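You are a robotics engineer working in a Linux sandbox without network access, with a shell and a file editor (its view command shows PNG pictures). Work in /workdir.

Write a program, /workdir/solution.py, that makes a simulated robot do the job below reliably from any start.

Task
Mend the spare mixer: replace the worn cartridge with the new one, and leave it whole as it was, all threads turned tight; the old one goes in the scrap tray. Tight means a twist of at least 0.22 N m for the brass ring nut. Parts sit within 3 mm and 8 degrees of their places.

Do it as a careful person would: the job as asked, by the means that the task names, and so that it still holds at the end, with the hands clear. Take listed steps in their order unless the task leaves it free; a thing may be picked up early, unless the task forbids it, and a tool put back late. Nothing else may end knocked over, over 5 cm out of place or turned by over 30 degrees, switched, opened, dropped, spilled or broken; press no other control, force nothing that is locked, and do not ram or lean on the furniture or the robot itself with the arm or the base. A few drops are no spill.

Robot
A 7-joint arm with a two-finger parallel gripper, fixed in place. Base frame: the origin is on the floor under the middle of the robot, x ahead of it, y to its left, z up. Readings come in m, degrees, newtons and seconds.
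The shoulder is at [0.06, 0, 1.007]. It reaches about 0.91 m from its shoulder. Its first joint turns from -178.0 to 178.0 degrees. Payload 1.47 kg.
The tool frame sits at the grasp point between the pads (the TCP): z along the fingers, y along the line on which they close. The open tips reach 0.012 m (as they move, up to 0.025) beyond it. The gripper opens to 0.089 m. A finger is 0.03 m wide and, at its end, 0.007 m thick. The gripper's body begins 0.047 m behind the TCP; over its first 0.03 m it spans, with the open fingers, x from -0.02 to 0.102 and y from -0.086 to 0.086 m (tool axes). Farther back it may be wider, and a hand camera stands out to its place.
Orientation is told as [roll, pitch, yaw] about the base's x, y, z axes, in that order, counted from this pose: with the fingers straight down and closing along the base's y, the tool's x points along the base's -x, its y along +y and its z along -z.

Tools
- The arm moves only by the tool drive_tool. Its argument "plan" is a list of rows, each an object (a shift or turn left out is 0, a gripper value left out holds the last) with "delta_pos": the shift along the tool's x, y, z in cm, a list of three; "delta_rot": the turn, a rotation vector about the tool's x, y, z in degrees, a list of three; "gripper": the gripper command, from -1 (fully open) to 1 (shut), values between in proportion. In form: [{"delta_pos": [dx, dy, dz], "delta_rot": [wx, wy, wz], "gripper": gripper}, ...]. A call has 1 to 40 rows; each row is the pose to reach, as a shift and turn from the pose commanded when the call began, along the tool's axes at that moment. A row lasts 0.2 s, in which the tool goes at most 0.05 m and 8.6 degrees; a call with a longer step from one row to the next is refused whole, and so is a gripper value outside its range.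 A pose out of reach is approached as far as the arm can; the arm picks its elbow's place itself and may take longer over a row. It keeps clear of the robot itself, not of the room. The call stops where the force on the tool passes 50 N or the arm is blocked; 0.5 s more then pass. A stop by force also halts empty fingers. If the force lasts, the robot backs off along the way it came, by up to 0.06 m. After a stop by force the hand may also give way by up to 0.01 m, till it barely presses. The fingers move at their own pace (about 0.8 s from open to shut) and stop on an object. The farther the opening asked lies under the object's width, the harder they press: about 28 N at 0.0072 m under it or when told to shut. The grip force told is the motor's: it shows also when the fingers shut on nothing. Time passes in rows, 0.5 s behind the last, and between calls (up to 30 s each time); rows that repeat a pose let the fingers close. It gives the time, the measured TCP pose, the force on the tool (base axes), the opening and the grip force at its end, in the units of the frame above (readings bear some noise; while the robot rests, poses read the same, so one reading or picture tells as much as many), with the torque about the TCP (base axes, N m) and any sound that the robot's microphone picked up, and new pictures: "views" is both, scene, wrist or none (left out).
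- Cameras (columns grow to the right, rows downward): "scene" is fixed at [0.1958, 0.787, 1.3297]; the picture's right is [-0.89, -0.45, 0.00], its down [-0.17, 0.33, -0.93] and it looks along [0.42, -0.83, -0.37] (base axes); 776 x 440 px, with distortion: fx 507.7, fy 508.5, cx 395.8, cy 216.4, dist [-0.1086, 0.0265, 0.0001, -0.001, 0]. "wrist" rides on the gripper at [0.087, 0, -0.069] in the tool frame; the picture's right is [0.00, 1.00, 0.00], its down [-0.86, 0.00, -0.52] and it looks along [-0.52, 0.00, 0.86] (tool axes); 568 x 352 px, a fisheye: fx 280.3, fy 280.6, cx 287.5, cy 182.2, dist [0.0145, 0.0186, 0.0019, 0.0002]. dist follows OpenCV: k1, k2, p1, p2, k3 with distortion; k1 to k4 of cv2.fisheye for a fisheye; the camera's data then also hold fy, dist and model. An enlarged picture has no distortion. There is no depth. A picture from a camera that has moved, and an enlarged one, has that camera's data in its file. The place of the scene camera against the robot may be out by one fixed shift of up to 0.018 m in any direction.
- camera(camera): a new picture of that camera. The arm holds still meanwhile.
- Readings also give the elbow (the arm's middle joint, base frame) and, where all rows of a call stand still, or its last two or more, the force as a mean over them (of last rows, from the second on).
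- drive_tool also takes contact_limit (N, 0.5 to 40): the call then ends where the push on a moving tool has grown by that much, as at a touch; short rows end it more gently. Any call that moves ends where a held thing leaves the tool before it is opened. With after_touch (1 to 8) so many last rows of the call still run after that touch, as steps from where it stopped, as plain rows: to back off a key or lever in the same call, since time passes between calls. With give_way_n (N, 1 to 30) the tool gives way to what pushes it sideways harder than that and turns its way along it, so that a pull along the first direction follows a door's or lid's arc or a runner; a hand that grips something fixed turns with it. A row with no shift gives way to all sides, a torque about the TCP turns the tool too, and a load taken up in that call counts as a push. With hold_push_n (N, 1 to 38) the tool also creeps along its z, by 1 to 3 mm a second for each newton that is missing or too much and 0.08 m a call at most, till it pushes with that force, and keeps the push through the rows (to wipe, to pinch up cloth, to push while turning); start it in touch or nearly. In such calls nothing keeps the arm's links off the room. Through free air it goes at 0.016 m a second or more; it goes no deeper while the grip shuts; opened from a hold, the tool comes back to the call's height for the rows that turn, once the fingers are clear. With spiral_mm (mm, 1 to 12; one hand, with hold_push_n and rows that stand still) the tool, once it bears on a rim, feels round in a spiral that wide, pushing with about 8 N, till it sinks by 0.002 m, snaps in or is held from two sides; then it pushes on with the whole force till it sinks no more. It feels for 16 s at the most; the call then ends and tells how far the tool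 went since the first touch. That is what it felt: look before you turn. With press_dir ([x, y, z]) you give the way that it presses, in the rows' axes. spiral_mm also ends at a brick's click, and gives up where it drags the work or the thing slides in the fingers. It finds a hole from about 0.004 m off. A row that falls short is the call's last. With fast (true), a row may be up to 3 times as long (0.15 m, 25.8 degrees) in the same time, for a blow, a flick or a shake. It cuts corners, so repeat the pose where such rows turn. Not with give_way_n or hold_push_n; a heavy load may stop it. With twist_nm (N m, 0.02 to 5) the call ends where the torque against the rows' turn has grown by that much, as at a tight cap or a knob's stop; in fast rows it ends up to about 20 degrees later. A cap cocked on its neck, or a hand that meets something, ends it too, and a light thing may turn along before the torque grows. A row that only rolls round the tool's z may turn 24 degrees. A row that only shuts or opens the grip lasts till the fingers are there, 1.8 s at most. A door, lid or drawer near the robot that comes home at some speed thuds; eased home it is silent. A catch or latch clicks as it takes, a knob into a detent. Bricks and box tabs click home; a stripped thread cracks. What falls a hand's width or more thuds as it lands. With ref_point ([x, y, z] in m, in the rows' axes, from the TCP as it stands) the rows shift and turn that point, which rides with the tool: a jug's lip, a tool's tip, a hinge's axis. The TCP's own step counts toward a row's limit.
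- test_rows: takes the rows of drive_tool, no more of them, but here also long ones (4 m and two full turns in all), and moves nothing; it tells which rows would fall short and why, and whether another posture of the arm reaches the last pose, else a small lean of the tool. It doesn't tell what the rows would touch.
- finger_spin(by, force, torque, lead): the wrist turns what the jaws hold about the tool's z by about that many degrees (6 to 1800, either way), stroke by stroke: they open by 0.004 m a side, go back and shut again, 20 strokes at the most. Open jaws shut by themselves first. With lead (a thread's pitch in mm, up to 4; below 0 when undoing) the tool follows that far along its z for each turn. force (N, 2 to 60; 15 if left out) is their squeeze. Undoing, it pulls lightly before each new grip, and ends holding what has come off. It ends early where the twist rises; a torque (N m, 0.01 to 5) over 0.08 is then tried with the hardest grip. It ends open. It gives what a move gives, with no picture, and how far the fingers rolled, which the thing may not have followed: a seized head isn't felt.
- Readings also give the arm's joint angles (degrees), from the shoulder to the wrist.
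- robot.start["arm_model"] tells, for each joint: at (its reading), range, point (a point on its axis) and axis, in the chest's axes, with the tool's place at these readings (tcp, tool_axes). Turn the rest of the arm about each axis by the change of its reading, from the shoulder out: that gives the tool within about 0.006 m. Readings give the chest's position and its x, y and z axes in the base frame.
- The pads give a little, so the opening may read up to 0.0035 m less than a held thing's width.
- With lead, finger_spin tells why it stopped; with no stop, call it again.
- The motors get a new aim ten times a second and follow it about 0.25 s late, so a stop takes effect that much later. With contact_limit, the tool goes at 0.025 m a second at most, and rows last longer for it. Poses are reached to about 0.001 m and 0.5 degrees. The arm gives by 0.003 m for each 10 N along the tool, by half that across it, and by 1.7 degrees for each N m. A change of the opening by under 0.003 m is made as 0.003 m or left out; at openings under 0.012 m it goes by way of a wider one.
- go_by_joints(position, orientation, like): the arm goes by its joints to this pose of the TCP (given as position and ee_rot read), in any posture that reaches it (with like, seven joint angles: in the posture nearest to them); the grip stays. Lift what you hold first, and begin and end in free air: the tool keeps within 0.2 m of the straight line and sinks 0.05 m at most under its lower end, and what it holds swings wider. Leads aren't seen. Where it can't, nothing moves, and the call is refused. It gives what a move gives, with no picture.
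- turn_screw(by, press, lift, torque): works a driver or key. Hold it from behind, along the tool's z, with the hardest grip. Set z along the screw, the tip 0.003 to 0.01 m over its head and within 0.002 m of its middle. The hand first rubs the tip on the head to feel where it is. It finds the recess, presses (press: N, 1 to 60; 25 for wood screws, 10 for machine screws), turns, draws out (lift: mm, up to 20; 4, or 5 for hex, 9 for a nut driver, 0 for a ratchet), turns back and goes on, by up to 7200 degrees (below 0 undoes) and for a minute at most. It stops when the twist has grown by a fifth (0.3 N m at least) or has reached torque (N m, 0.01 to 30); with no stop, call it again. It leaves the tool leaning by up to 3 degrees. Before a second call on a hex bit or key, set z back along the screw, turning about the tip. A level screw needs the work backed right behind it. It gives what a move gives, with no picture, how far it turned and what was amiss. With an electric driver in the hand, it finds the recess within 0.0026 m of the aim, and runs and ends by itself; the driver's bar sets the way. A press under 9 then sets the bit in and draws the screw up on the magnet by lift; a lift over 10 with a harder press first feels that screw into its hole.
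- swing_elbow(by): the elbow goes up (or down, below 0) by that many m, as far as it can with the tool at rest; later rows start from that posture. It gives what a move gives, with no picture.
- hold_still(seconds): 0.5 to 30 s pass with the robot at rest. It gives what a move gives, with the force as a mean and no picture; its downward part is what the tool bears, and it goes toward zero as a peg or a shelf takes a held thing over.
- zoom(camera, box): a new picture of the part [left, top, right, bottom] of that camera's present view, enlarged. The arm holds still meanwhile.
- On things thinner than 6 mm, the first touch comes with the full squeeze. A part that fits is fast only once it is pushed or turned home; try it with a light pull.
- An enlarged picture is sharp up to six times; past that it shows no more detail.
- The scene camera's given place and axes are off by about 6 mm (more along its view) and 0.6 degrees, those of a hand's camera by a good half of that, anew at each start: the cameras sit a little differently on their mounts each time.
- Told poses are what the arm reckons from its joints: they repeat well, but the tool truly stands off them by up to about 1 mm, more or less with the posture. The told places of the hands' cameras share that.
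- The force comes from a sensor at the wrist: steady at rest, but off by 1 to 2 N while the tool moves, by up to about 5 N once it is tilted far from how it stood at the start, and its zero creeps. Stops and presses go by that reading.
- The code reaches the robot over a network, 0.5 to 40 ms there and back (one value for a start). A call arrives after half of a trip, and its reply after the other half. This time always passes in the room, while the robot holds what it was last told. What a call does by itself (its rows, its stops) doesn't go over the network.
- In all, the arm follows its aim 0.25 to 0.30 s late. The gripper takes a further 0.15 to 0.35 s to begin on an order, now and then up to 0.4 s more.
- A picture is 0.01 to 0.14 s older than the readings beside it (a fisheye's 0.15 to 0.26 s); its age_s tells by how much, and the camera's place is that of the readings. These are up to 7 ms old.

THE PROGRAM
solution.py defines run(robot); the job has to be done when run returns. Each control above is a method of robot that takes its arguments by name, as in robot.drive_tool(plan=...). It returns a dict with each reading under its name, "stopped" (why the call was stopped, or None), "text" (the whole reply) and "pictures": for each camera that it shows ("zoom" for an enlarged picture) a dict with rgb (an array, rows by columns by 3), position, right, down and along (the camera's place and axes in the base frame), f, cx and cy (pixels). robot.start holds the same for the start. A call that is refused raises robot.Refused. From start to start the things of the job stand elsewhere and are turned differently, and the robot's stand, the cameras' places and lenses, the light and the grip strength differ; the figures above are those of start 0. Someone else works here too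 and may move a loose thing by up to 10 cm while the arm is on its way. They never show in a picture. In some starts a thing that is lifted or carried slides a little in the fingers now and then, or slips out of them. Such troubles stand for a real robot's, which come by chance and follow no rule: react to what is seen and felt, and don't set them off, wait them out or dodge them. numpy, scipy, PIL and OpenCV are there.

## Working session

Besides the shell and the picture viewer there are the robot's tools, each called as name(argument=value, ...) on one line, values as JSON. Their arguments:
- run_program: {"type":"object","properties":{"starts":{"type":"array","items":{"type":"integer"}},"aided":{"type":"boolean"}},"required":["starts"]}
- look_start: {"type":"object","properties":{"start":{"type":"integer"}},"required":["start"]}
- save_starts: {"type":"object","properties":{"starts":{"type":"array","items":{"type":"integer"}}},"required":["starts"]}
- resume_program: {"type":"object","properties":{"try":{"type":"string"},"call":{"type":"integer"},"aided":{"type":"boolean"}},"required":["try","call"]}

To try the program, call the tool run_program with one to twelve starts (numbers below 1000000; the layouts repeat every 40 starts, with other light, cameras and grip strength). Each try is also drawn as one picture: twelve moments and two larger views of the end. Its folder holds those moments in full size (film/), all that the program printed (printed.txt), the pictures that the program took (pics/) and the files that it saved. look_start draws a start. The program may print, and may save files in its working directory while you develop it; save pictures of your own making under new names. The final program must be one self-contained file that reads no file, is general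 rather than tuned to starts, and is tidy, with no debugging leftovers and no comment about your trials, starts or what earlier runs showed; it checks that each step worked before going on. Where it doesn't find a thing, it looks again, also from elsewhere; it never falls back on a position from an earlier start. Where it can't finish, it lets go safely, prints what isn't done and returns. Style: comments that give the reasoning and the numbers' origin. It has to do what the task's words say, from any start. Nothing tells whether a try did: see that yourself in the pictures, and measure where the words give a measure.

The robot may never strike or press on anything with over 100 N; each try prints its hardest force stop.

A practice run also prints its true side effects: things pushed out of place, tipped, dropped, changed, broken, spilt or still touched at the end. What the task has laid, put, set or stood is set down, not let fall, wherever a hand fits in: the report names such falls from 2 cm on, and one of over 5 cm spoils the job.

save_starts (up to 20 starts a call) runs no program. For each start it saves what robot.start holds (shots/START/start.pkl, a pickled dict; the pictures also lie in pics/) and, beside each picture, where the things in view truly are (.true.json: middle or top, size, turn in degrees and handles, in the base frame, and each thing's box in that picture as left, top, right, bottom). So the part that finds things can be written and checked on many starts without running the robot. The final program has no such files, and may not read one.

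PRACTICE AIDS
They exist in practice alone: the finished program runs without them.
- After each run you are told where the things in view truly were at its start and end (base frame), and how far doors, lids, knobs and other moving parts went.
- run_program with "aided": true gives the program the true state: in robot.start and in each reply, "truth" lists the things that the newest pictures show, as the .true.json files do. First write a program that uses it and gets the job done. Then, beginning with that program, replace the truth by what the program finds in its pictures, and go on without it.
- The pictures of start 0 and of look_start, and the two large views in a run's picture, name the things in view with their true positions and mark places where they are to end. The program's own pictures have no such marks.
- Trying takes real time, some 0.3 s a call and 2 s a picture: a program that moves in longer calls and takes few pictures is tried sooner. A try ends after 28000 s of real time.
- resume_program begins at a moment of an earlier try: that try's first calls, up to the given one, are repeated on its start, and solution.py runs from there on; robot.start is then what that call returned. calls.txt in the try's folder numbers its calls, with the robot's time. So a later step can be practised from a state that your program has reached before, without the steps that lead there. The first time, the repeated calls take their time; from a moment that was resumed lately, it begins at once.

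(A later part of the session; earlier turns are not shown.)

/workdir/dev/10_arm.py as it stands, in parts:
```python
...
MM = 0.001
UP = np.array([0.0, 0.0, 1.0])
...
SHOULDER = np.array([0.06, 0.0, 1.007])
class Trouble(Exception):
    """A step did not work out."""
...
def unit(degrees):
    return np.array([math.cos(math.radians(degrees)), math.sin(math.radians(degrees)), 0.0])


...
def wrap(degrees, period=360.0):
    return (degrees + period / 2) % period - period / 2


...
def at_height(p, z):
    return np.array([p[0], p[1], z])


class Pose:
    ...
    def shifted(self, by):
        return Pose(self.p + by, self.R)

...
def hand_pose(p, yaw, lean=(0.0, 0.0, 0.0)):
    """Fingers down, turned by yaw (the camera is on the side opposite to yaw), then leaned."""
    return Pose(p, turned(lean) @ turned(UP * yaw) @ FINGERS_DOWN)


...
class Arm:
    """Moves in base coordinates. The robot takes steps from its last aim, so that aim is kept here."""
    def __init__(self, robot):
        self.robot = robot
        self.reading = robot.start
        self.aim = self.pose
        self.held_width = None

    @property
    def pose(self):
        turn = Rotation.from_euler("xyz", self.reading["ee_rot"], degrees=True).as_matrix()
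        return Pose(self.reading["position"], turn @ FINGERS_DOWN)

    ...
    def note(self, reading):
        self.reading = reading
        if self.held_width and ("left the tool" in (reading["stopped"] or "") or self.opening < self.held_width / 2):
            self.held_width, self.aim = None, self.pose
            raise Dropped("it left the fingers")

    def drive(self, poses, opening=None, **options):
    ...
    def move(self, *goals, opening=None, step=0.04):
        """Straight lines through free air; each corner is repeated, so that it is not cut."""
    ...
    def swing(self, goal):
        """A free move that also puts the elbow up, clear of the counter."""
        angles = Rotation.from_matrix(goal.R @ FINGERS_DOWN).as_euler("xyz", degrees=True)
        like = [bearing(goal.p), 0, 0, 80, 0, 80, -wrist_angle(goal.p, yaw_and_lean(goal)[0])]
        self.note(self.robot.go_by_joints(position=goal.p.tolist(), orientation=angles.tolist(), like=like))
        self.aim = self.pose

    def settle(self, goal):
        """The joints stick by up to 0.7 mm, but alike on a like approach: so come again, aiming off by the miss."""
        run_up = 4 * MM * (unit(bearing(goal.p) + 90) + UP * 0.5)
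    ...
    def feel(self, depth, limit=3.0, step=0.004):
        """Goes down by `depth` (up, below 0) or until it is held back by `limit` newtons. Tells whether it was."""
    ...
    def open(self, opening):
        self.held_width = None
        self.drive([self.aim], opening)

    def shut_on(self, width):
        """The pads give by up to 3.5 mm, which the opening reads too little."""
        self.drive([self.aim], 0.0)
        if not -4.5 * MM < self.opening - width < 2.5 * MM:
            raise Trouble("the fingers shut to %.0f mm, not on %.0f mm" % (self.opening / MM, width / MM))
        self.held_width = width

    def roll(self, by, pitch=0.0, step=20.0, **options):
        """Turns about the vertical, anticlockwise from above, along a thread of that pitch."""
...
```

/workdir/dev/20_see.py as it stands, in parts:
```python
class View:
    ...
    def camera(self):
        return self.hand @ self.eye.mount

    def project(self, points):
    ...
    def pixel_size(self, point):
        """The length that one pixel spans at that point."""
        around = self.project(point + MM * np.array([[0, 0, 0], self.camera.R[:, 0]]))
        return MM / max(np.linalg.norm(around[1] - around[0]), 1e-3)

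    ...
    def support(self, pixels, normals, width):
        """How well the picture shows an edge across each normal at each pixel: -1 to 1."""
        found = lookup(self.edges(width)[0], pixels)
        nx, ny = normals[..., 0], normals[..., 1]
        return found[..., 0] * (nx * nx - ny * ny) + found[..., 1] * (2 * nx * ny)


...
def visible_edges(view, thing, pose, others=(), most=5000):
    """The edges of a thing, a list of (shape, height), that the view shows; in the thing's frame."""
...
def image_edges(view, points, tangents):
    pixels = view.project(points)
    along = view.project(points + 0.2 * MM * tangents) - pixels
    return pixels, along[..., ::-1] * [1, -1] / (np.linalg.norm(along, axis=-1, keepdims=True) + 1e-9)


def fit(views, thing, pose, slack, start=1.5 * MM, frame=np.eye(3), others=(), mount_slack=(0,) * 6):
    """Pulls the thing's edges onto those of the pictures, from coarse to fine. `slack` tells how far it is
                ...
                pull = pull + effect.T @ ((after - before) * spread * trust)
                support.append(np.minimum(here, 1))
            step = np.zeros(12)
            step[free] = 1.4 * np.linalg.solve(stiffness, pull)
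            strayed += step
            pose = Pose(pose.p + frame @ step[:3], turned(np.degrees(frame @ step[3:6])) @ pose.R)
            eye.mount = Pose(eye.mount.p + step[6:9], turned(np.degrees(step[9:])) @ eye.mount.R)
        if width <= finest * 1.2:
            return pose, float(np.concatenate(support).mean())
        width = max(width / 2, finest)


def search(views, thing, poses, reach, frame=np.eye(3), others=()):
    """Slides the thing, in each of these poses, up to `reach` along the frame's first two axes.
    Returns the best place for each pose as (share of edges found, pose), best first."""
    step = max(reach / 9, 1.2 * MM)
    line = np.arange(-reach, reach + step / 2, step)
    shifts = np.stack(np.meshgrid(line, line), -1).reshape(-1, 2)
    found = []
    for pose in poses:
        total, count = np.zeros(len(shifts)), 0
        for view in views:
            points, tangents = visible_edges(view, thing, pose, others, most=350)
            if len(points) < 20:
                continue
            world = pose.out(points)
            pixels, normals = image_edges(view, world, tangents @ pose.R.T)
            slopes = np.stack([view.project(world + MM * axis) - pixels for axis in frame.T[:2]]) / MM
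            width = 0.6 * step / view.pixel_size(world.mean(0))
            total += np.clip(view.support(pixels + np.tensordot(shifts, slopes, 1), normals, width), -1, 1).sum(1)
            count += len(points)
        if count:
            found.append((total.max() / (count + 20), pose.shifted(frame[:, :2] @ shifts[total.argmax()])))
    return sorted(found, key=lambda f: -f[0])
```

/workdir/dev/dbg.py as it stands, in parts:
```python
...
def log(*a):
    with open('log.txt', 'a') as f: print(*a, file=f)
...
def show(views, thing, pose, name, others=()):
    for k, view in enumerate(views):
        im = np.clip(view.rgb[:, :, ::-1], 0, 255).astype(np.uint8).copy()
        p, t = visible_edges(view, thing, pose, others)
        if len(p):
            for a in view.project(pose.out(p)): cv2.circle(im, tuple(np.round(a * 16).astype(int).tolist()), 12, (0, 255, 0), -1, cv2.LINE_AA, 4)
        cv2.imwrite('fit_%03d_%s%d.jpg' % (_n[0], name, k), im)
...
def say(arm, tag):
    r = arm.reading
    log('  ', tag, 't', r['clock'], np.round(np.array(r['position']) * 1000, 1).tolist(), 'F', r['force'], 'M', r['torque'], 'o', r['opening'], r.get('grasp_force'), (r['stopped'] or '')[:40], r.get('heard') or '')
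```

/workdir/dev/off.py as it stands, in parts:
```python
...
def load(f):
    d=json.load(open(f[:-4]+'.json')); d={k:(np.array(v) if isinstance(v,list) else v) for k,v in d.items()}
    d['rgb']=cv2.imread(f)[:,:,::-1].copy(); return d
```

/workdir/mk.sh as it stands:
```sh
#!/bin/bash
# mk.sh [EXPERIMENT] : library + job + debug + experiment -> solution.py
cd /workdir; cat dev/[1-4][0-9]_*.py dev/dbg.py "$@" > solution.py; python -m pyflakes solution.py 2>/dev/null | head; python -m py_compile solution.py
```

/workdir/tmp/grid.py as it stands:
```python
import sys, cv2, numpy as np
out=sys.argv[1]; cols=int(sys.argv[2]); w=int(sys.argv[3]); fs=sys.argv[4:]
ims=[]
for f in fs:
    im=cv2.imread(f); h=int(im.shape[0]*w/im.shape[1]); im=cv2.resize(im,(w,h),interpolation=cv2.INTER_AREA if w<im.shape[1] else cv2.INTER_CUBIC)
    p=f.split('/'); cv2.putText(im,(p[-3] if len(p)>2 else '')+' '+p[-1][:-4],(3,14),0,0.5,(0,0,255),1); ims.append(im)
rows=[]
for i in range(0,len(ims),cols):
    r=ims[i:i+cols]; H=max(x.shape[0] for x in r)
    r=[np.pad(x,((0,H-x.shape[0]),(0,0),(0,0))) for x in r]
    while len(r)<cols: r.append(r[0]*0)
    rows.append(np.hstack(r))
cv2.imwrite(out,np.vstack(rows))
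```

View /workdir/tmp/g.jpg

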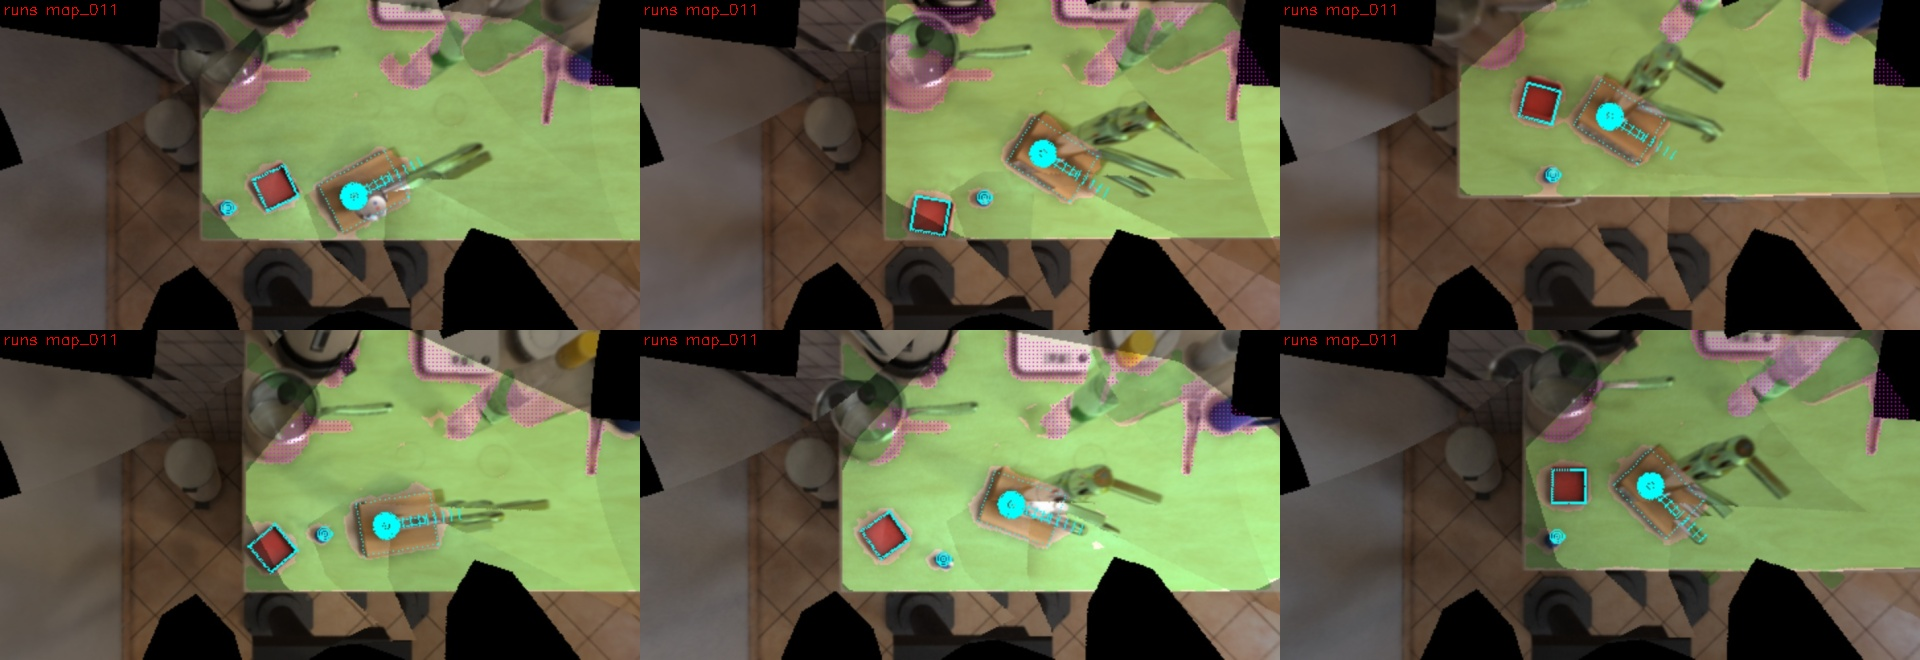

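View /workdir/runs/033_start87/film.png

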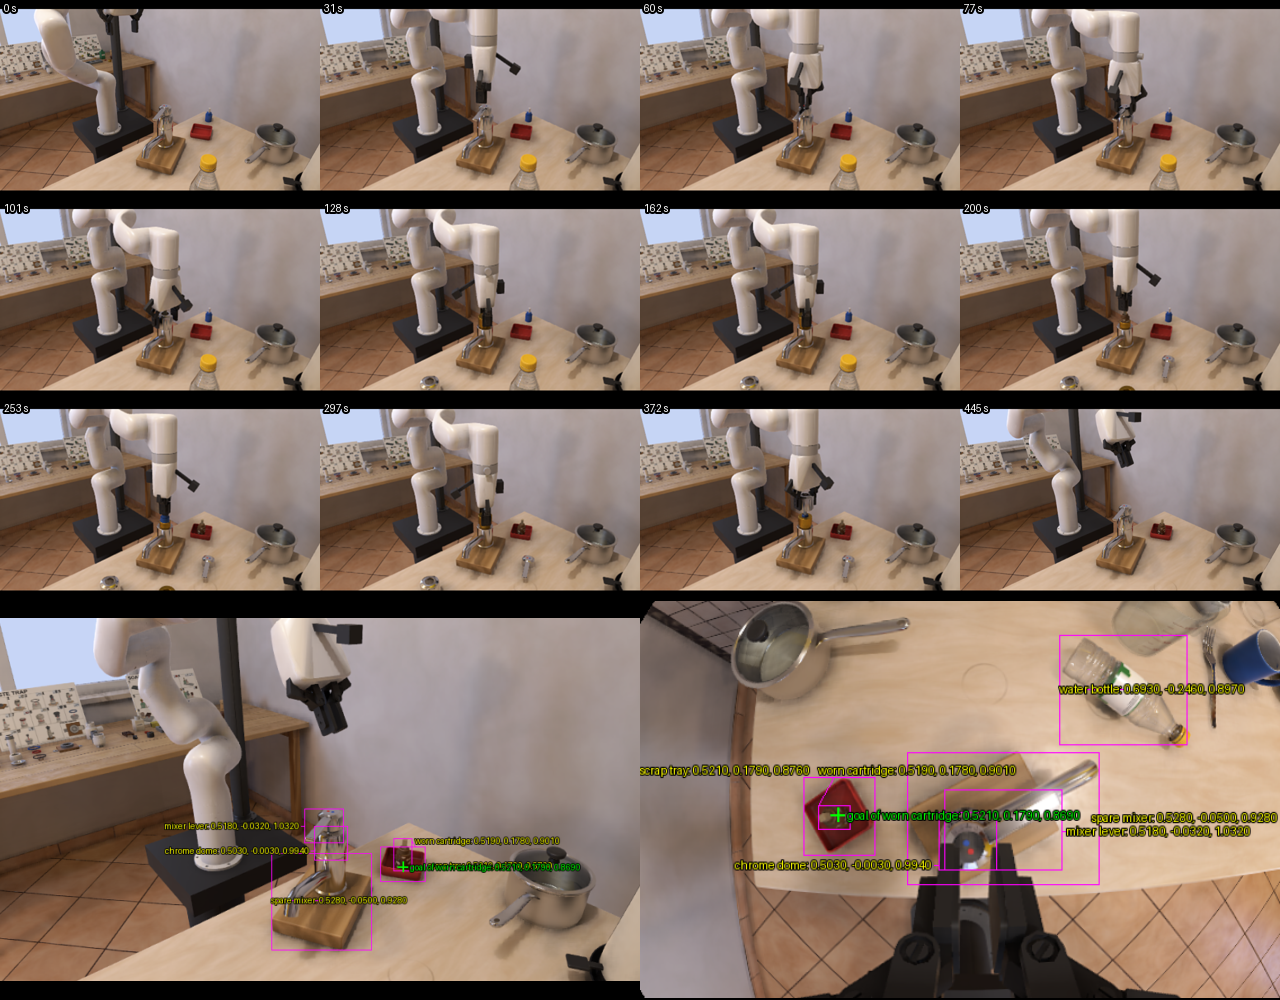

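```bash
cd /workdir && cat > dev/e2.py <<'E'
def run(robot):
    arm=Arm(robot); rng=np.random.default_rng(0)
    arm.swing(hand_pose([0.5,-0.3,1.1],150))
    res={}
    for trial in range(24):
        r=(0.45,0.53,0.62)[trial%3]; b=rng.uniform(-36,-30); w=rng.uniform(-100,100)
        goal=hand_pose(at_height(SHOULDER+unit(b)*r,1.03+rng.uniform(0,0.03)),b+180+w)
        for name,(t,u,n) in dict(a=(4,2,1),b=(2.5,8,1),c=(2.5,8,3)).items():
            arm.aim=arm.pose; arm.move(goal.shifted([0.01,0.02,0.02]))
            ru=MM*(t*unit(b+90)+UP*u); aim=goal; arm.move(aim.shifted(ru))
            for k,gain in enumerate((1,.6,.6,.6,.6)):
                arm.drive([aim.shifted(ru)]*2+[aim.shifted(ru*(1-(i+1)/n)) for i in range(n)]+[aim])
                miss=goal.p-arm.pose.p
                if np.linalg.norm(miss[:2])<0.3*MM and abs(miss[2])<MM: break
                aim=aim.shifted(miss*gain)
            out=[k,np.linalg.norm(miss[:2])/MM]
            for d in (0.004,0.006,0.012):
                arm.feel(d,step=0.002); m=(arm.pose.p-goal.p)/MM; out+= [m@unit(b),m@unit(b+90)]
            res.setdefault((name,r),[]).append(out)
    np.set_printoptions(precision=2,suppress=True,linewidth=200)
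    for k in sorted(res): a=np.array(res[k]); print(k,'mean',a.mean(0),'sd',a.std(0)[2:])
E
./mk.sh dev/e2.py; grep -v "seems\|settle" runs/033_start91/log.txt | grep "set down"; tail -4 runs/033_start91/calls.txt
```

```text
   set down lever, off by -0.1 t 84.5 [606.0, -245.5, 892.8] F [-0.8, 0.1, 0.6] M [0.05, -0.03, 0.02] o 0.0416 27.4 stopped in row 7: the force on the tool  
   set down dome, off by -0.1 t 113.4 [561.9, -350.4, 893.7] F [-0.2, 0.0, 0.0] M [0.01, -0.05, 0.02] o 0.0536 28.0 stopped in row 7: the force on the tool  
   set down ring nut, off by -0.7 t 188.1 [484.9, 69.0, 893.5] F [0.0, -0.5, 1.5] M [0.03, 0.04, 0.02] o 0.0456 27.1 stopped in row 7: the force on the tool  
   set down worn cartridge, off by -0.4 t 227.5 [590.7, 151.4, 939.3] F [0.1, -0.2, 0.5] M [0.04, -0.03, 0.01] o 0.0088 27.4 stopped in row 7: the force on the tool  
222 375.7 s hold_still
223 379.9 s go_by_joints
224 381.0 s hold_still
225 381.0 s camera
```

run_program(starts=[90])

```text
start 90: the program ran to its end; ended at 771 s after 578 calls; force stops 0; side effects: none; picture: runs/034_start90/film.png
truly, at the start (base frame, m): spare mixer middle [0.512, -0.129, 0.928], turned -81.0 degrees; new cartridge middle [0.483, 0.071, 0.897], turned -94.0 degrees; chrome dome middle [0.503, -0.076, 0.994], turned -81.0 degrees; mixer lever middle [0.509, -0.109, 1.032], turned -81.0 degrees; mixer scrap top [0.45, 0.185, 0.869], turned -50.0 degrees; scrap tray middle [0.45, 0.185, 0.876], turned -50.0 degrees
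truly, at the end (base frame, m): spare mixer middle [0.512, -0.129, 0.928], turned -81.0 degrees; new cartridge middle [0.483, 0.071, 0.897], turned -94.0 degrees; chrome dome middle [0.503, -0.076, 0.994], turned -81.0 degrees; mixer lever middle [0.509, -0.109, 1.032], turned -81.0 degrees; mixer scrap top [0.45, 0.185, 0.869], turned -50.0 degrees; water bottle cap middle [0.73, -0.24, 1.075], turned -90.0 degrees; water bottle middle [0.73, -0.24, 0.971], turned -90.0 degrees; measuring jug middle [0.78, -0.41, 0.937], turned -90.0 degrees; fork middle [0.715, -0.548, 0.876], turned -6.0 degrees; kitchen scale tare button middle [0.864, -0.285, 0.884], slid to -0.0 (shut 0.0, open 0.002); saucer middle [0.928, -0.422, 0.881], turned -69.0 degrees; saucer middle [0.928, -0.422, 0.875], turned -113.0 degrees; kitchen scale middle [0.95, -0.23, 0.874], turned -90.0 degrees
truly, parts that move: dishwasher program dial turns from 0 (shut) to 240 (open) degrees: 0 at the start, 0 to 0 on the way, 0 at the end; kitchen scale tare button slides from 0 (shut) to 2 (open) mm: -0 at the start, -0 to -0 on the way, -0 at the end; kettle switch turns from 0 (shut) to 14 (open) degrees: 0 at the start, 0 to 0 on the way, 0 at the end
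('a', 0.45) mean [ 1.5   0.18  0.07 -0.12  0.05 -0.09  0.1  -0.04] sd [0.21 0.21 0.35 0.11 0.26 0.22]
('a', 0.53) mean [ 1.38  0.25  0.11  0.01  0.05  0.05  0.11 -0.13] sd [0.19 0.15 0.19 0.24 0.23 0.29]
('a', 0.62) mean [ 1.25  0.21  0.03  0.02 -0.02  0.05  0.08 -0.08] sd [0.2  0.17 0.18 0.18 0.17 0.22]
('b', 0.45) mean [ 1.88  0.21  0.22  0.07 -0.01  0.05 -0.08 -0.04] sd [0.38 0.15 0.43 0.25 0.22 0.31]
('b', 0.53) mean [ 1.75  0.21  0.02 -0.01  0.04  0.05 -0.01  0.03] sd [0.12 0.25 0.23 0.18 0.22 0.21]
('b', 0.62) mean [ 2.88  0.21  0.22  0.22  0.09 -0.05  0.13  0.03] sd [0.26 0.23 0.27 0.19 0.25 0.25]
('c', 0.45) mean [2.62 0.36 0.15 0.08 0.23 0.15 0.2  0.2 ] sd [0.26 0.23 0.37 0.24 0.34 0.33]
('c', 0.53) mean [ 2.62  0.33  0.14  0.02  0.17 -0.07  0.21 -0.08] sd [0.26 0.17 0.2  0.19 0.33 0.21]
('c', 0.62) mean [ 2.25  0.3   0.17 -0.12 -0.08 -0.1   0.07 -0.2 ] sd [0.3  0.27 0.35 0.37 0.19 0.36]
```

```bash
cd /workdir && cat > dev/e3.py <<'E'
def run(robot):
    print(robot.start['text'])
E
./mk.sh dev/e3.py; sed -n 214,223p runs/033_start91/calls.txt
```

```text
214 364.3 s drive_tool
215 365.4 s drive_tool
216 366.5 s drive_tool
217 367.9 s drive_tool
218 369.0 s drive_tool
219 372.4 s drive_tool
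220 373.5 s hold_still
221 374.6 s hold_still
222 375.7 s hold_still
223 379.9 s go_by_joints
```

resume_program(try="033_start91", call=219)

```text
start 91: the program ran to its end; ended at 372 s after 0 calls; force stops 0; side effects: none; picture: runs/035_start91/film.png
truly, at the start (base frame, m): spare mixer middle [0.555, -0.079, 0.928], turned -135.0 degrees; new cartridge middle [0.468, 0.187, 0.897], turned -91.0 degrees; chrome dome middle [0.593, -0.041, 0.994], turned -135.0 degrees; mixer lever middle [0.57, -0.064, 1.032], turned -135.0 degrees; mixer scrap top [0.59, 0.15, 0.869], turned -90.0 degrees; scrap tray middle [0.59, 0.15, 0.876], turned -90.0 degrees
truly, at the end (base frame, m): spare mixer middle [0.555, -0.079, 0.928], turned -135.0 degrees; new cartridge middle [0.593, -0.04, 1.002], turned -135.0 degrees; brass ring nut middle [0.593, -0.041, 0.993], turned 103.0 degrees; chrome dome middle [0.561, -0.349, 0.889], turned 151.0 degrees; mixer lever middle [0.572, -0.245, 0.878], turned -180.0 degrees; worn cartridge middle [0.591, 0.151, 0.901], turned 60.0 degrees; mixer scrap top [0.59, 0.15, 0.869], turned -90.0 degrees; water bottle cap middle [0.78, -0.24, 1.075], turned -90.0 degrees; water bottle middle [0.78, -0.24, 0.971], turned -90.0 degrees; measuring jug middle [0.83, -0.41, 0.937], turned -90.0 degrees; fork middle [0.765, -0.548, 0.876], turned -6.0 degrees; dishwasher program dial middle [0.418, -0.49, 0.747], turned to 0.0 degrees (shut 0.0, open 240.0)
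truly, parts that move: kettle switch turns from 0 (shut) to 14 (open) degrees: 0 at the start, 0 to 0 on the way, 0 at the end; kettle lid turns from 0 (shut) to 82 (open) degrees: -0 at the start, -0 to -0 on the way, -0 at the end; dishwasher program dial turns from 0 (shut) to 240 (open) degrees: 0 at the start, 0 to 0 on the way, 0 at the end; store cupboard door turns from 0 (shut) to 100 (open) degrees: 0 at the start, 0 to 0 on the way, 0 at the end
clock: 372.4
position: [0.5622, -0.3237, 1.0857]
ee_rot: [-0.1, -0.2, 149.3]
force: [-0.2, -0.1, 0.4]
torque: [0.02, -0.01, 0.0]
opening: 0.0884
grasp_force: 0.1
joint angles: [-176.0, -52.0, 93.0, 56.1, 55.8, 108.3, -26.0]
elbow: [0.296, -0.036, 1.1849]
out of reach, approached as far as the arm can: row 10 (row 10: joint 1 at its end (1 is at the shoulder); short by 0.027 m and 4.0 degrees)
joints allow a turn about the tool's z of: [200.0, -150.0]
chest position: [0.0002, 0.0, 1.0069]
chest axes: [[1.0, 0.0, 0.0], [0.0, 1.0, 0.0], [0.0, 0.0, 1.0]]
```

View /workdir/runs/033_start84/film.png

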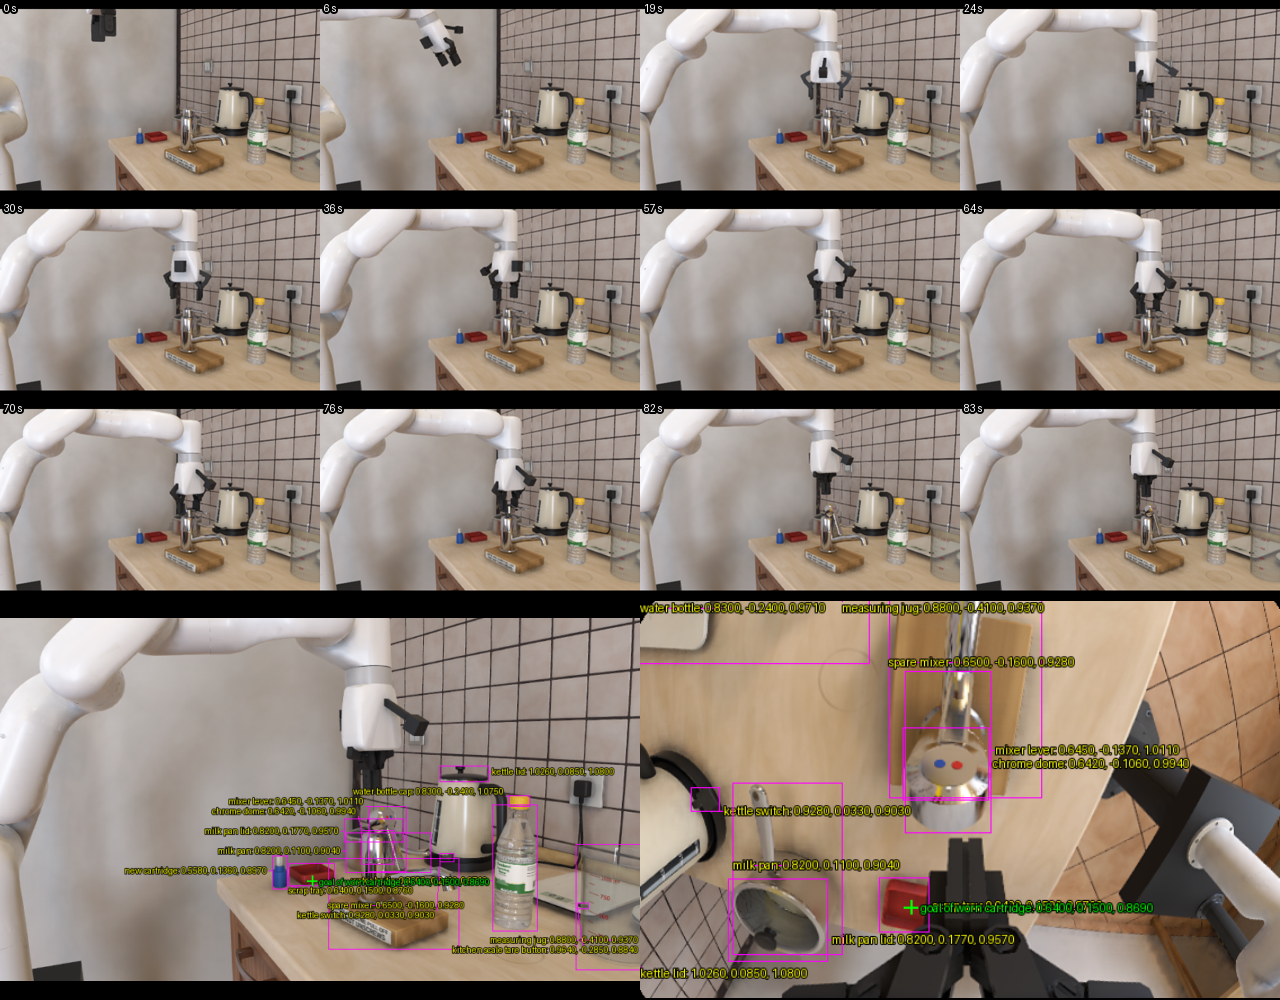

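```bash
cd /workdir
for s in 032_start41 032_start58 033_start80 033_start82 033_start85 033_start86 033_start87 033_start88 033_start89 033_start90 033_start91; do echo -n "$s: "; grep "stroke -\|twist" runs/$s/log.txt | python -c "
import sys,re
o=[]
for l in sys.stdin:
    m=re.search(r'M \[(.*?)\]',l).group(1).split(',')[2]
    o.append((l.split()[1]+':' if 'stroke' in l else '')+m.strip())
print(' '.join(o))"; done; ls runs/033_start86/fit*held*; python tmp/grid.py tmp/g.jpg 4 480 runs/033_start86/fit*held* runs/033_start87/fit*held*| head
```

```text
032_start41: -250:-0.02 -250:-0.04 -250:-0.05 -250:0.0 -87:-0.13 0.1 0.07 0.14 0.24 0.52
032_start58: -250:-0.01 -250:0.03 -250:-0.05 -250:-0.04 -89:-0.13 0.19 0.24 0.25 0.51
033_start80: -250:0.02 -250:0.01 -250:0.04 -250:0.04 -88:-0.16 0.23 0.37 0.14 0.51
033_start82: -250:-0.01 -250:-0.03 -250:-0.04 -250:0.01 -87:0.0 0.38 0.18 0.46
033_start85: -250:-0.01 -250:0.05 -250:0.07 -250:0.04 -90:-0.18 0.71
033_start86: -250:-0.02 -250:0.01 -250:-0.02 -250:-0.02 -89:-0.09 0.48
033_start87: -250:0.02 -250:-0.01 -250:0.03 -250:-0.03 -89:-0.15 0.61
033_start88: -250:-0.04 -250:-0.03 -250:0.03 -250:0.0 -86:-0.08 -0.13 0.11 0.2 0.61
033_start89: -250:0.0 -250:0.02 -250:0.01 -250:0.02 -92:-0.12 0.01 0.23 0.14 0.46
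033_start90: -250:0.05 -250:0.02 -250:0.04 -250:0.04 -84:0.09 0.26 0.37 0.51
033_start91: -250:-0.03 -250:0.0 -250:-0.03 -250:0.02 -90:-0.07 0.18 0.17 0.22 0.15 0.26 0.6
runs/033_start86/fit_025_held0.jpg
runs/033_start86/fit_029_held0.jpg
runs/033_start86/fit_033_held0.jpg
```

View /workdir/tmp/g.jpg

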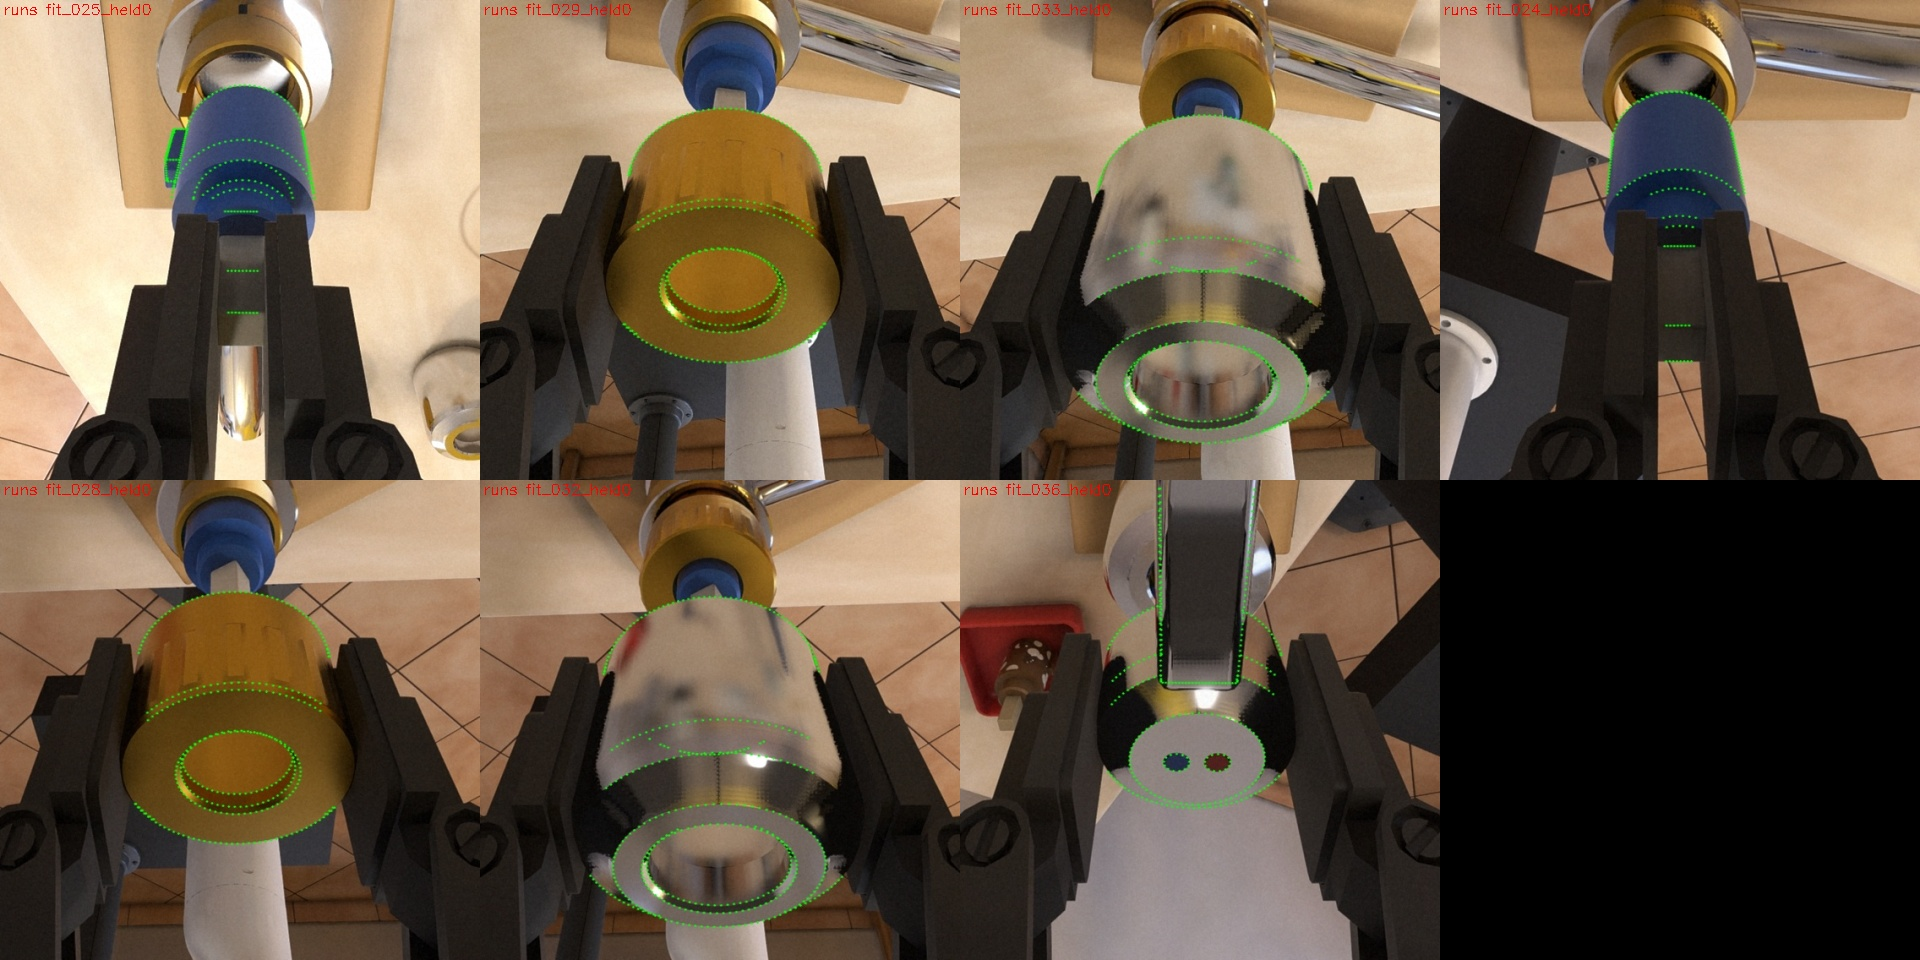

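```bash
cd /workdir && cat > dev/e4.py <<'E'
def run(robot):
    arm=Arm(robot); out=[]
    def tr():
        T=robot.camera(camera='wrist')['truth']; d={t['name']:t.get('yaw') for t in T}; return d.get('brass ring nut'),d.get('spare mixer')
    y0=arm.pose.yaw; print(tr())
    for k in range(9):
        ms=[]
        for j in range(3):
            arm.roll(-2,step=1); ms.append(arm.reading['torque'][2])
            if arm.reading.get('heard'): print(arm.reading['heard'])
        arm.drive([arm.aim]*6); rest=arm.reading['torque'][2]
        print(round(wrap(arm.pose.yaw-y0),1),ms,rest,tr(),arm.reading['opening'])
    print(arm.reading['text'])
E
./mk.sh dev/e4.py; for s in 032_start41 033_start85 033_start91; do t=$(grep "stroke -" runs/$s/log.txt | tail -1 | awk '{print $4}'); grep " $t s" runs/$s/calls.txt; done
```

```text
212 364.0 s drive_tool
203 357.0 s drive_tool
210 359.9 s drive_tool
```

resume_program(try="033_start85", call=203, aided=true)

```text
start 85: the program ran to its end; ended at 398 s after 46 calls; force stops 0; side effects: mixer nut is still touched; picture: runs/036_start85/film.png
truly, at the start (base frame, m): spare mixer middle [0.599, -0.043, 0.928], turned -77.0 degrees; new cartridge middle [0.454, 0.172, 0.897], turned 88.0 degrees; chrome dome middle [0.587, 0.01, 0.994], turned -77.0 degrees; mixer lever middle [0.595, -0.023, 1.032], turned -77.0 degrees; mixer scrap top [0.617, 0.163, 0.869], turned 29.0 degrees; water bottle cap middle [0.78, -0.14, 1.075], turned -90.0 degrees; scrap tray middle [0.617, 0.163, 0.876], turned 29.0 degrees; water bottle middle [0.78, -0.14, 0.971], turned -90.0 degrees
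truly, at the end (base frame, m): spare mixer middle [0.599, -0.043, 0.928], turned -77.0 degrees; new cartridge middle [0.585, 0.01, 1.002], turned -78.0 degrees; brass ring nut middle [0.587, 0.01, 0.993], turned -147.0 degrees; chrome dome middle [0.56, -0.306, 0.889], turned -126.0 degrees; mixer lever middle [0.515, -0.218, 0.878], turned -150.0 degrees; worn cartridge middle [0.617, 0.164, 0.901], turned 160.0 degrees; mixer scrap top [0.617, 0.163, 0.869], turned 29.0 degrees; scrap tray middle [0.617, 0.163, 0.876], turned 29.0 degrees; water bottle middle [0.78, -0.14, 0.971], turned -90.0 degrees; water bottle cap middle [0.78, -0.14, 1.075], turned -90.0 degrees; milk pan middle [0.77, 0.21, 0.904], turned -90.0 degrees; milk pan lid middle [0.77, 0.276, 0.957], turned -90.0 degrees; kettle switch middle [0.878, 0.132, 0.903], turned to 0.0 degrees (shut 0.0, open 14.0); measuring jug middle [0.83, -0.31, 0.937], turned -90.0 degrees; kettle middle [0.975, 0.156, 0.979], turned -90.0 degrees; kettle lid middle [0.976, 0.184, 1.08], turned to -0.0 degrees (shut 0.0, open 82.0)
truly, parts that move: kettle switch turns from 0 (shut) to 14 (open) degrees: 0 at the start, 0 to 0 on the way, 0 at the end; kettle lid turns from 0 (shut) to 82 (open) degrees: -0 at the start, -0 to -0 on the way, -0 at the end; store cupboard door turns from 0 (shut) to 100 (open) degrees: 0 at the start, 0 to 0 on the way, 0 at the end
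(-141.0, -77.0)
-5.1 [0.5, 0.65, 0.71] 0.56 (-144.0, -77.0) 0.0455
-11.4 [0.57, 0.47, 0.41] 0.44 (-144.0, -77.0) 0.046
-17.4 [0.42, 0.44, 0.38] 0.2 (-145.0, -77.0) 0.0455
-23.3 [0.25, 0.24, 0.54] 0.46 (-145.0, -77.0) 0.0453
-29.5 [0.53, 0.49, 0.65] 0.56 (-146.0, -77.0) 0.0455
-35.8 [0.57, 0.56, 0.54] 0.04 (-146.0, -77.0) 0.046
-41.7 [0.48, 0.42, 0.34] -0.25 (-146.0, -77.0) 0.0455
-47.4 [0.28, 0.27, 0.5] -0.12 (-147.0, -77.0) 0.0453
-53.2 [0.33, 0.67, 0.62] 0.29 (-147.0, -77.0) 0.0455
clock: 398.2
position: [0.5875, 0.011, 1.0076]
ee_rot: [-0.1, -0.1, 163.4]
force: [0.9, -2.3, -0.1]
mean force: [1.19, -1.97, -0.4]
torque: [-0.03, 0.06, 0.29]
opening: 0.0455
grasp_force: 27.0
joint angles: [2.1, 9.9, -1.0, 98.2, 0.3, 72.0, 17.5]
elbow: [0.162, 0.0032, 1.287]
joints allow a turn about the tool's z of: [160.0, -190.0]
chest position: [0.0, -0.0001, 1.0069]
chest axes: [[1.0, 0.0, 0.0], [0.0, 1.0, 0.0001], [0.0, -0.0001, 1.0]]
```

resume_program(try="033_start91", call=210, aided=true)

```text
start 91: the program ran to its end; ended at 401 s after 46 calls; force stops 0; side effects: mixer nut is still touched; picture: runs/037_start91/film.png
truly, at the start (base frame, m): spare mixer middle [0.555, -0.079, 0.928], turned -135.0 degrees; new cartridge middle [0.468, 0.187, 0.897], turned -91.0 degrees; chrome dome middle [0.593, -0.041, 0.994], turned -135.0 degrees; mixer lever middle [0.57, -0.064, 1.032], turned -135.0 degrees; mixer scrap top [0.59, 0.15, 0.869], turned -90.0 degrees; scrap tray middle [0.59, 0.15, 0.876], turned -90.0 degrees
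truly, at the end (base frame, m): spare mixer middle [0.555, -0.079, 0.928], turned -135.0 degrees; new cartridge middle [0.593, -0.04, 1.002], turned -135.0 degrees; brass ring nut middle [0.593, -0.041, 0.993], turned 97.0 degrees; chrome dome middle [0.561, -0.349, 0.889], turned 151.0 degrees; mixer lever middle [0.572, -0.245, 0.878], turned -180.0 degrees; worn cartridge middle [0.591, 0.151, 0.901], turned 60.0 degrees; mixer scrap top [0.59, 0.15, 0.869], turned -90.0 degrees; scrap tray middle [0.59, 0.15, 0.876], turned -90.0 degrees; water bottle middle [0.78, -0.24, 0.971], turned -90.0 degrees; water bottle cap middle [0.78, -0.24, 1.075], turned -90.0 degrees; milk pan lid middle [0.77, 0.176, 0.957], turned -90.0 degrees; milk pan middle [0.77, 0.11, 0.904], turned -90.0 degrees; kettle middle [0.975, 0.056, 0.979], turned -90.0 degrees; kettle lid middle [0.976, 0.084, 1.08], turned to -0.0 degrees (shut 0.0, open 82.0); kettle base middle [0.975, 0.088, 0.876], turned -90.0 degrees; measuring jug middle [0.83, -0.41, 0.937], turned -90.0 degrees
truly, parts that move: kettle switch turns from 0 (shut) to 14 (open) degrees: 0 at the start, 0 to 0 on the way, 0 at the end; kettle lid turns from 0 (shut) to 82 (open) degrees: -0 at the start, -0 to -0 on the way, -0 at the end; dishwasher program dial turns from 0 (shut) to 240 (open) degrees: 0 at the start, 0 to 0 on the way, 0 at the end; store cupboard door turns from 0 (shut) to 100 (open) degrees: 0 at the start, 0 to 0 on the way, 0 at the end
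(115.0, -135.0)
-5.7 [0.15, 0.19, 0.15] -0.09 (111.0, -135.0) 0.0456
-11.7 [0.23, 0.27, 0.24] -0.06 (108.0, -135.0) 0.0452
-17.4 [0.26, 0.38, 0.36] -0.23 (104.0, -135.0) 0.0452
-23.0 [0.42, 0.66, 0.77] 0.22 (100.0, -135.0) 0.0452
-28.9 [0.52, 0.56, 0.59] 0.56 (99.0, -135.0) 0.046
-35.1 [0.54, 0.51, 0.32] 0.35 (98.0, -135.0) 0.046
-41.7 [0.4, 0.38, 0.18] -0.17 (98.0, -135.0) 0.0456
-46.8 [0.27, 0.38, 0.62] 0.47 (98.0, -135.0) 0.0452
-53.1 [0.6, 0.63, 0.49] 0.29 (97.0, -135.0) 0.0456
clock: 401.0
position: [0.5945, -0.0412, 1.008]
ee_rot: [-0.1, 0.4, 157.4]
force: [4.0, -0.1, 0.5]
mean force: [3.12, 0.47, 0.62]
torque: [0.18, -0.22, 0.29]
opening: 0.0456
grasp_force: 27.7
joint angles: [-129.4, -22.4, 114.2, 95.8, 21.2, 75.1, 3.6]
elbow: [0.181, 0.0709, 1.27]
joints allow a turn about the tool's z of: [190.0, -190.0]
chest position: [0.0003, 0.0, 1.0069]
chest axes: [[1.0, 0.0, -0.0001], [0.0, 1.0, 0.0], [0.0001, 0.0, 1.0]]
```

```bash
cd /workdir
python - <<'E'
s=open('dev/20_see.py').read()
i=s.index('def search(')
s=s[:i]+'''def search(views, thing, poses, reach, frame=np.eye(3), others=()):
    """Slides the thing, in each of these poses, up to `reach` (mm) along each of the frame's axes.
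    Returns the best place for each pose as (share of edges found, pose), best first."""
    step = max(max(reach) / 9, 1.2)
    lines = [np.arange(-round(far / step), round(far / step) + 1) * step * MM for far in reach]
    shifts = np.stack(np.meshgrid(*lines), -1).reshape(-1, 3)
    found = []
    for pose in poses:
        total, count = np.zeros(len(shifts)), 0
        for view in views:
            points, tangents = visible_edges(view, thing, pose, others, most=350)
            if len(points) < 20:
                continue
            world = pose.out(points)
            pixels, normals = image_edges(view, world, tangents @ pose.R.T)
            slopes = np.stack([view.project(world + MM * axis) - pixels for axis in frame.T]) / MM
            width = 0.6 * step * MM / view.pixel_size(world.mean(0))
            total += np.clip(view.support(pixels + np.tensordot(shifts, slopes, 1), normals, width), -1, 1).sum(1)
            count += len(points)
        if count:
            found.append((total.max() / (count + 20), pose.shifted(frame @ shifts[total.argmax()])))
    return sorted(found, key=lambda f: -f[0])


def match(views, thing, poses, reach, slack, frame=np.eye(3), others=(), tries=1):
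    """Searches, then fits the best few finds. Returns the best pose and the share of its edges that show."""
    found = search(views, thing, poses, reach, frame, others)[:tries]
    fits = [fit(views, thing, pose, slack, max(max(reach) / 18, 0.6) * MM, frame, others) for _, pose in found]
    log("    match", [round(float(f[0]), 2) for f in found], [round(f[1], 2) for f in fits])  #dbg
    return max(fits, key=lambda f: f[1], default=(None, 0.0))
'''
s=s.replace("return pose, float(np.concatenate(support).mean())","support = np.concatenate(support)\n            return pose, float(support.sum() / (len(support) + 20))")
open('dev/20_see.py','w').write(s)
s=open('dev/10_arm.py').read()
s=s.replace('''        self.note(self.robot.go_by_joints(position=goal.p.tolist(), orientation=angles.tolist(), like=like))
        self.aim = self.pose
''','''        self.note(self.robot.go_by_joints(position=goal.p.tolist(), orientation=angles.tolist(), like=like))
        self.aim = self.pose
        if np.linalg.norm(self.aim.p - goal.p) > 12 * MM:
            raise Trouble("the arm did not get through (%s)" % self.reading["stopped"])
''').replace('''                self.aim = self.pose
                raise Trouble("the arm did not get through (%s)" % (stopped''','''                self.aim = self.pose
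                log(self.reading["text"])  #dbg
                raise Trouble("the arm did not get through (%s)" % (stopped''')
s=s.replace('''    def shut_on(self, width):
        """The pads give by up to 3.5 mm, which the opening reads too little."""
        self.drive([self.aim], 0.0)
        if not -4.5 * MM < self.opening - width < 2.5 * MM:''','''    def shut_on(self, width):
        """The pads' give may take 3.5 mm off the opening, and a cartridge's rib may add 3 mm."""
        self.drive([self.aim], 0.0)
        if abs(self.opening - width) > 4.5 * MM:''')
open('dev/10_arm.py','w').write(s)
s=open('dev/dbg.py').read()
s=s.replace("(r['stopped'] or '')[:40], r.get('heard') or '')","(r['stopped'] or '')[:18], r.get('heard') or '', 'J', [round(a) for a in r['joint angles']])")
open('dev/dbg.py','w').write(s)
E
python - <<'E'
import pickle
d=pickle.load(open('/workdir/shots/0/start.pkl','rb')); print(d.keys()); print([ (j['range']) for j in d['arm_model']['joints']] if 'joints' in d['arm_model'] else d['arm_model'])
E
```

```text
dict_keys(['stopped', 'text', 'clock', 'position', 'ee_rot', 'force', 'torque', 'opening', 'grasp_force', 'joint angles', 'elbow', 'chest position', 'chest axes', 'pictures', 'arm_model'])
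{'at': [51.76, -11.79, -2.05, 76.87, -0.49, 114.91, -130.4], 'range': [[-175.0, 175.0], [-116.0, 118.0], [-175.0, 175.0], [-3.0, 181.0], [-175.0, 175.0], [-95.0, 178.0], [-175.0, 175.0]], 'point': [[0.06, 0.0, 0.0], [0.06, 0.0, 0.0], [0.0229, -0.047, 0.2868], [0.0562, -0.0078, 0.2975], [0.237, 0.2033, 0.5121], [0.237, 0.2033, 0.5121], [0.2863, 0.2611, 0.4151]], 'axis': [[0.0, 0.0, 1.0], [-0.7854, 0.6189, 0.0], [-0.1265, -0.1605, 0.9789], [-0.7633, 0.646, 0.0073], [0.5883, 0.6903, 0.4212], [-0.761, 0.6488, -0.0004], [0.0003, -0.0003, -1.0]], 'slides': [False, False, False, False, False, False, False], 'tcp': [0.2864, 0.2611, 0.2653], 'tool_axes': [[-1.0, 0.0008, -0.0003], [0.0008, 1.0, -0.0003], [0.0003, -0.0003, -1.0]]}
```

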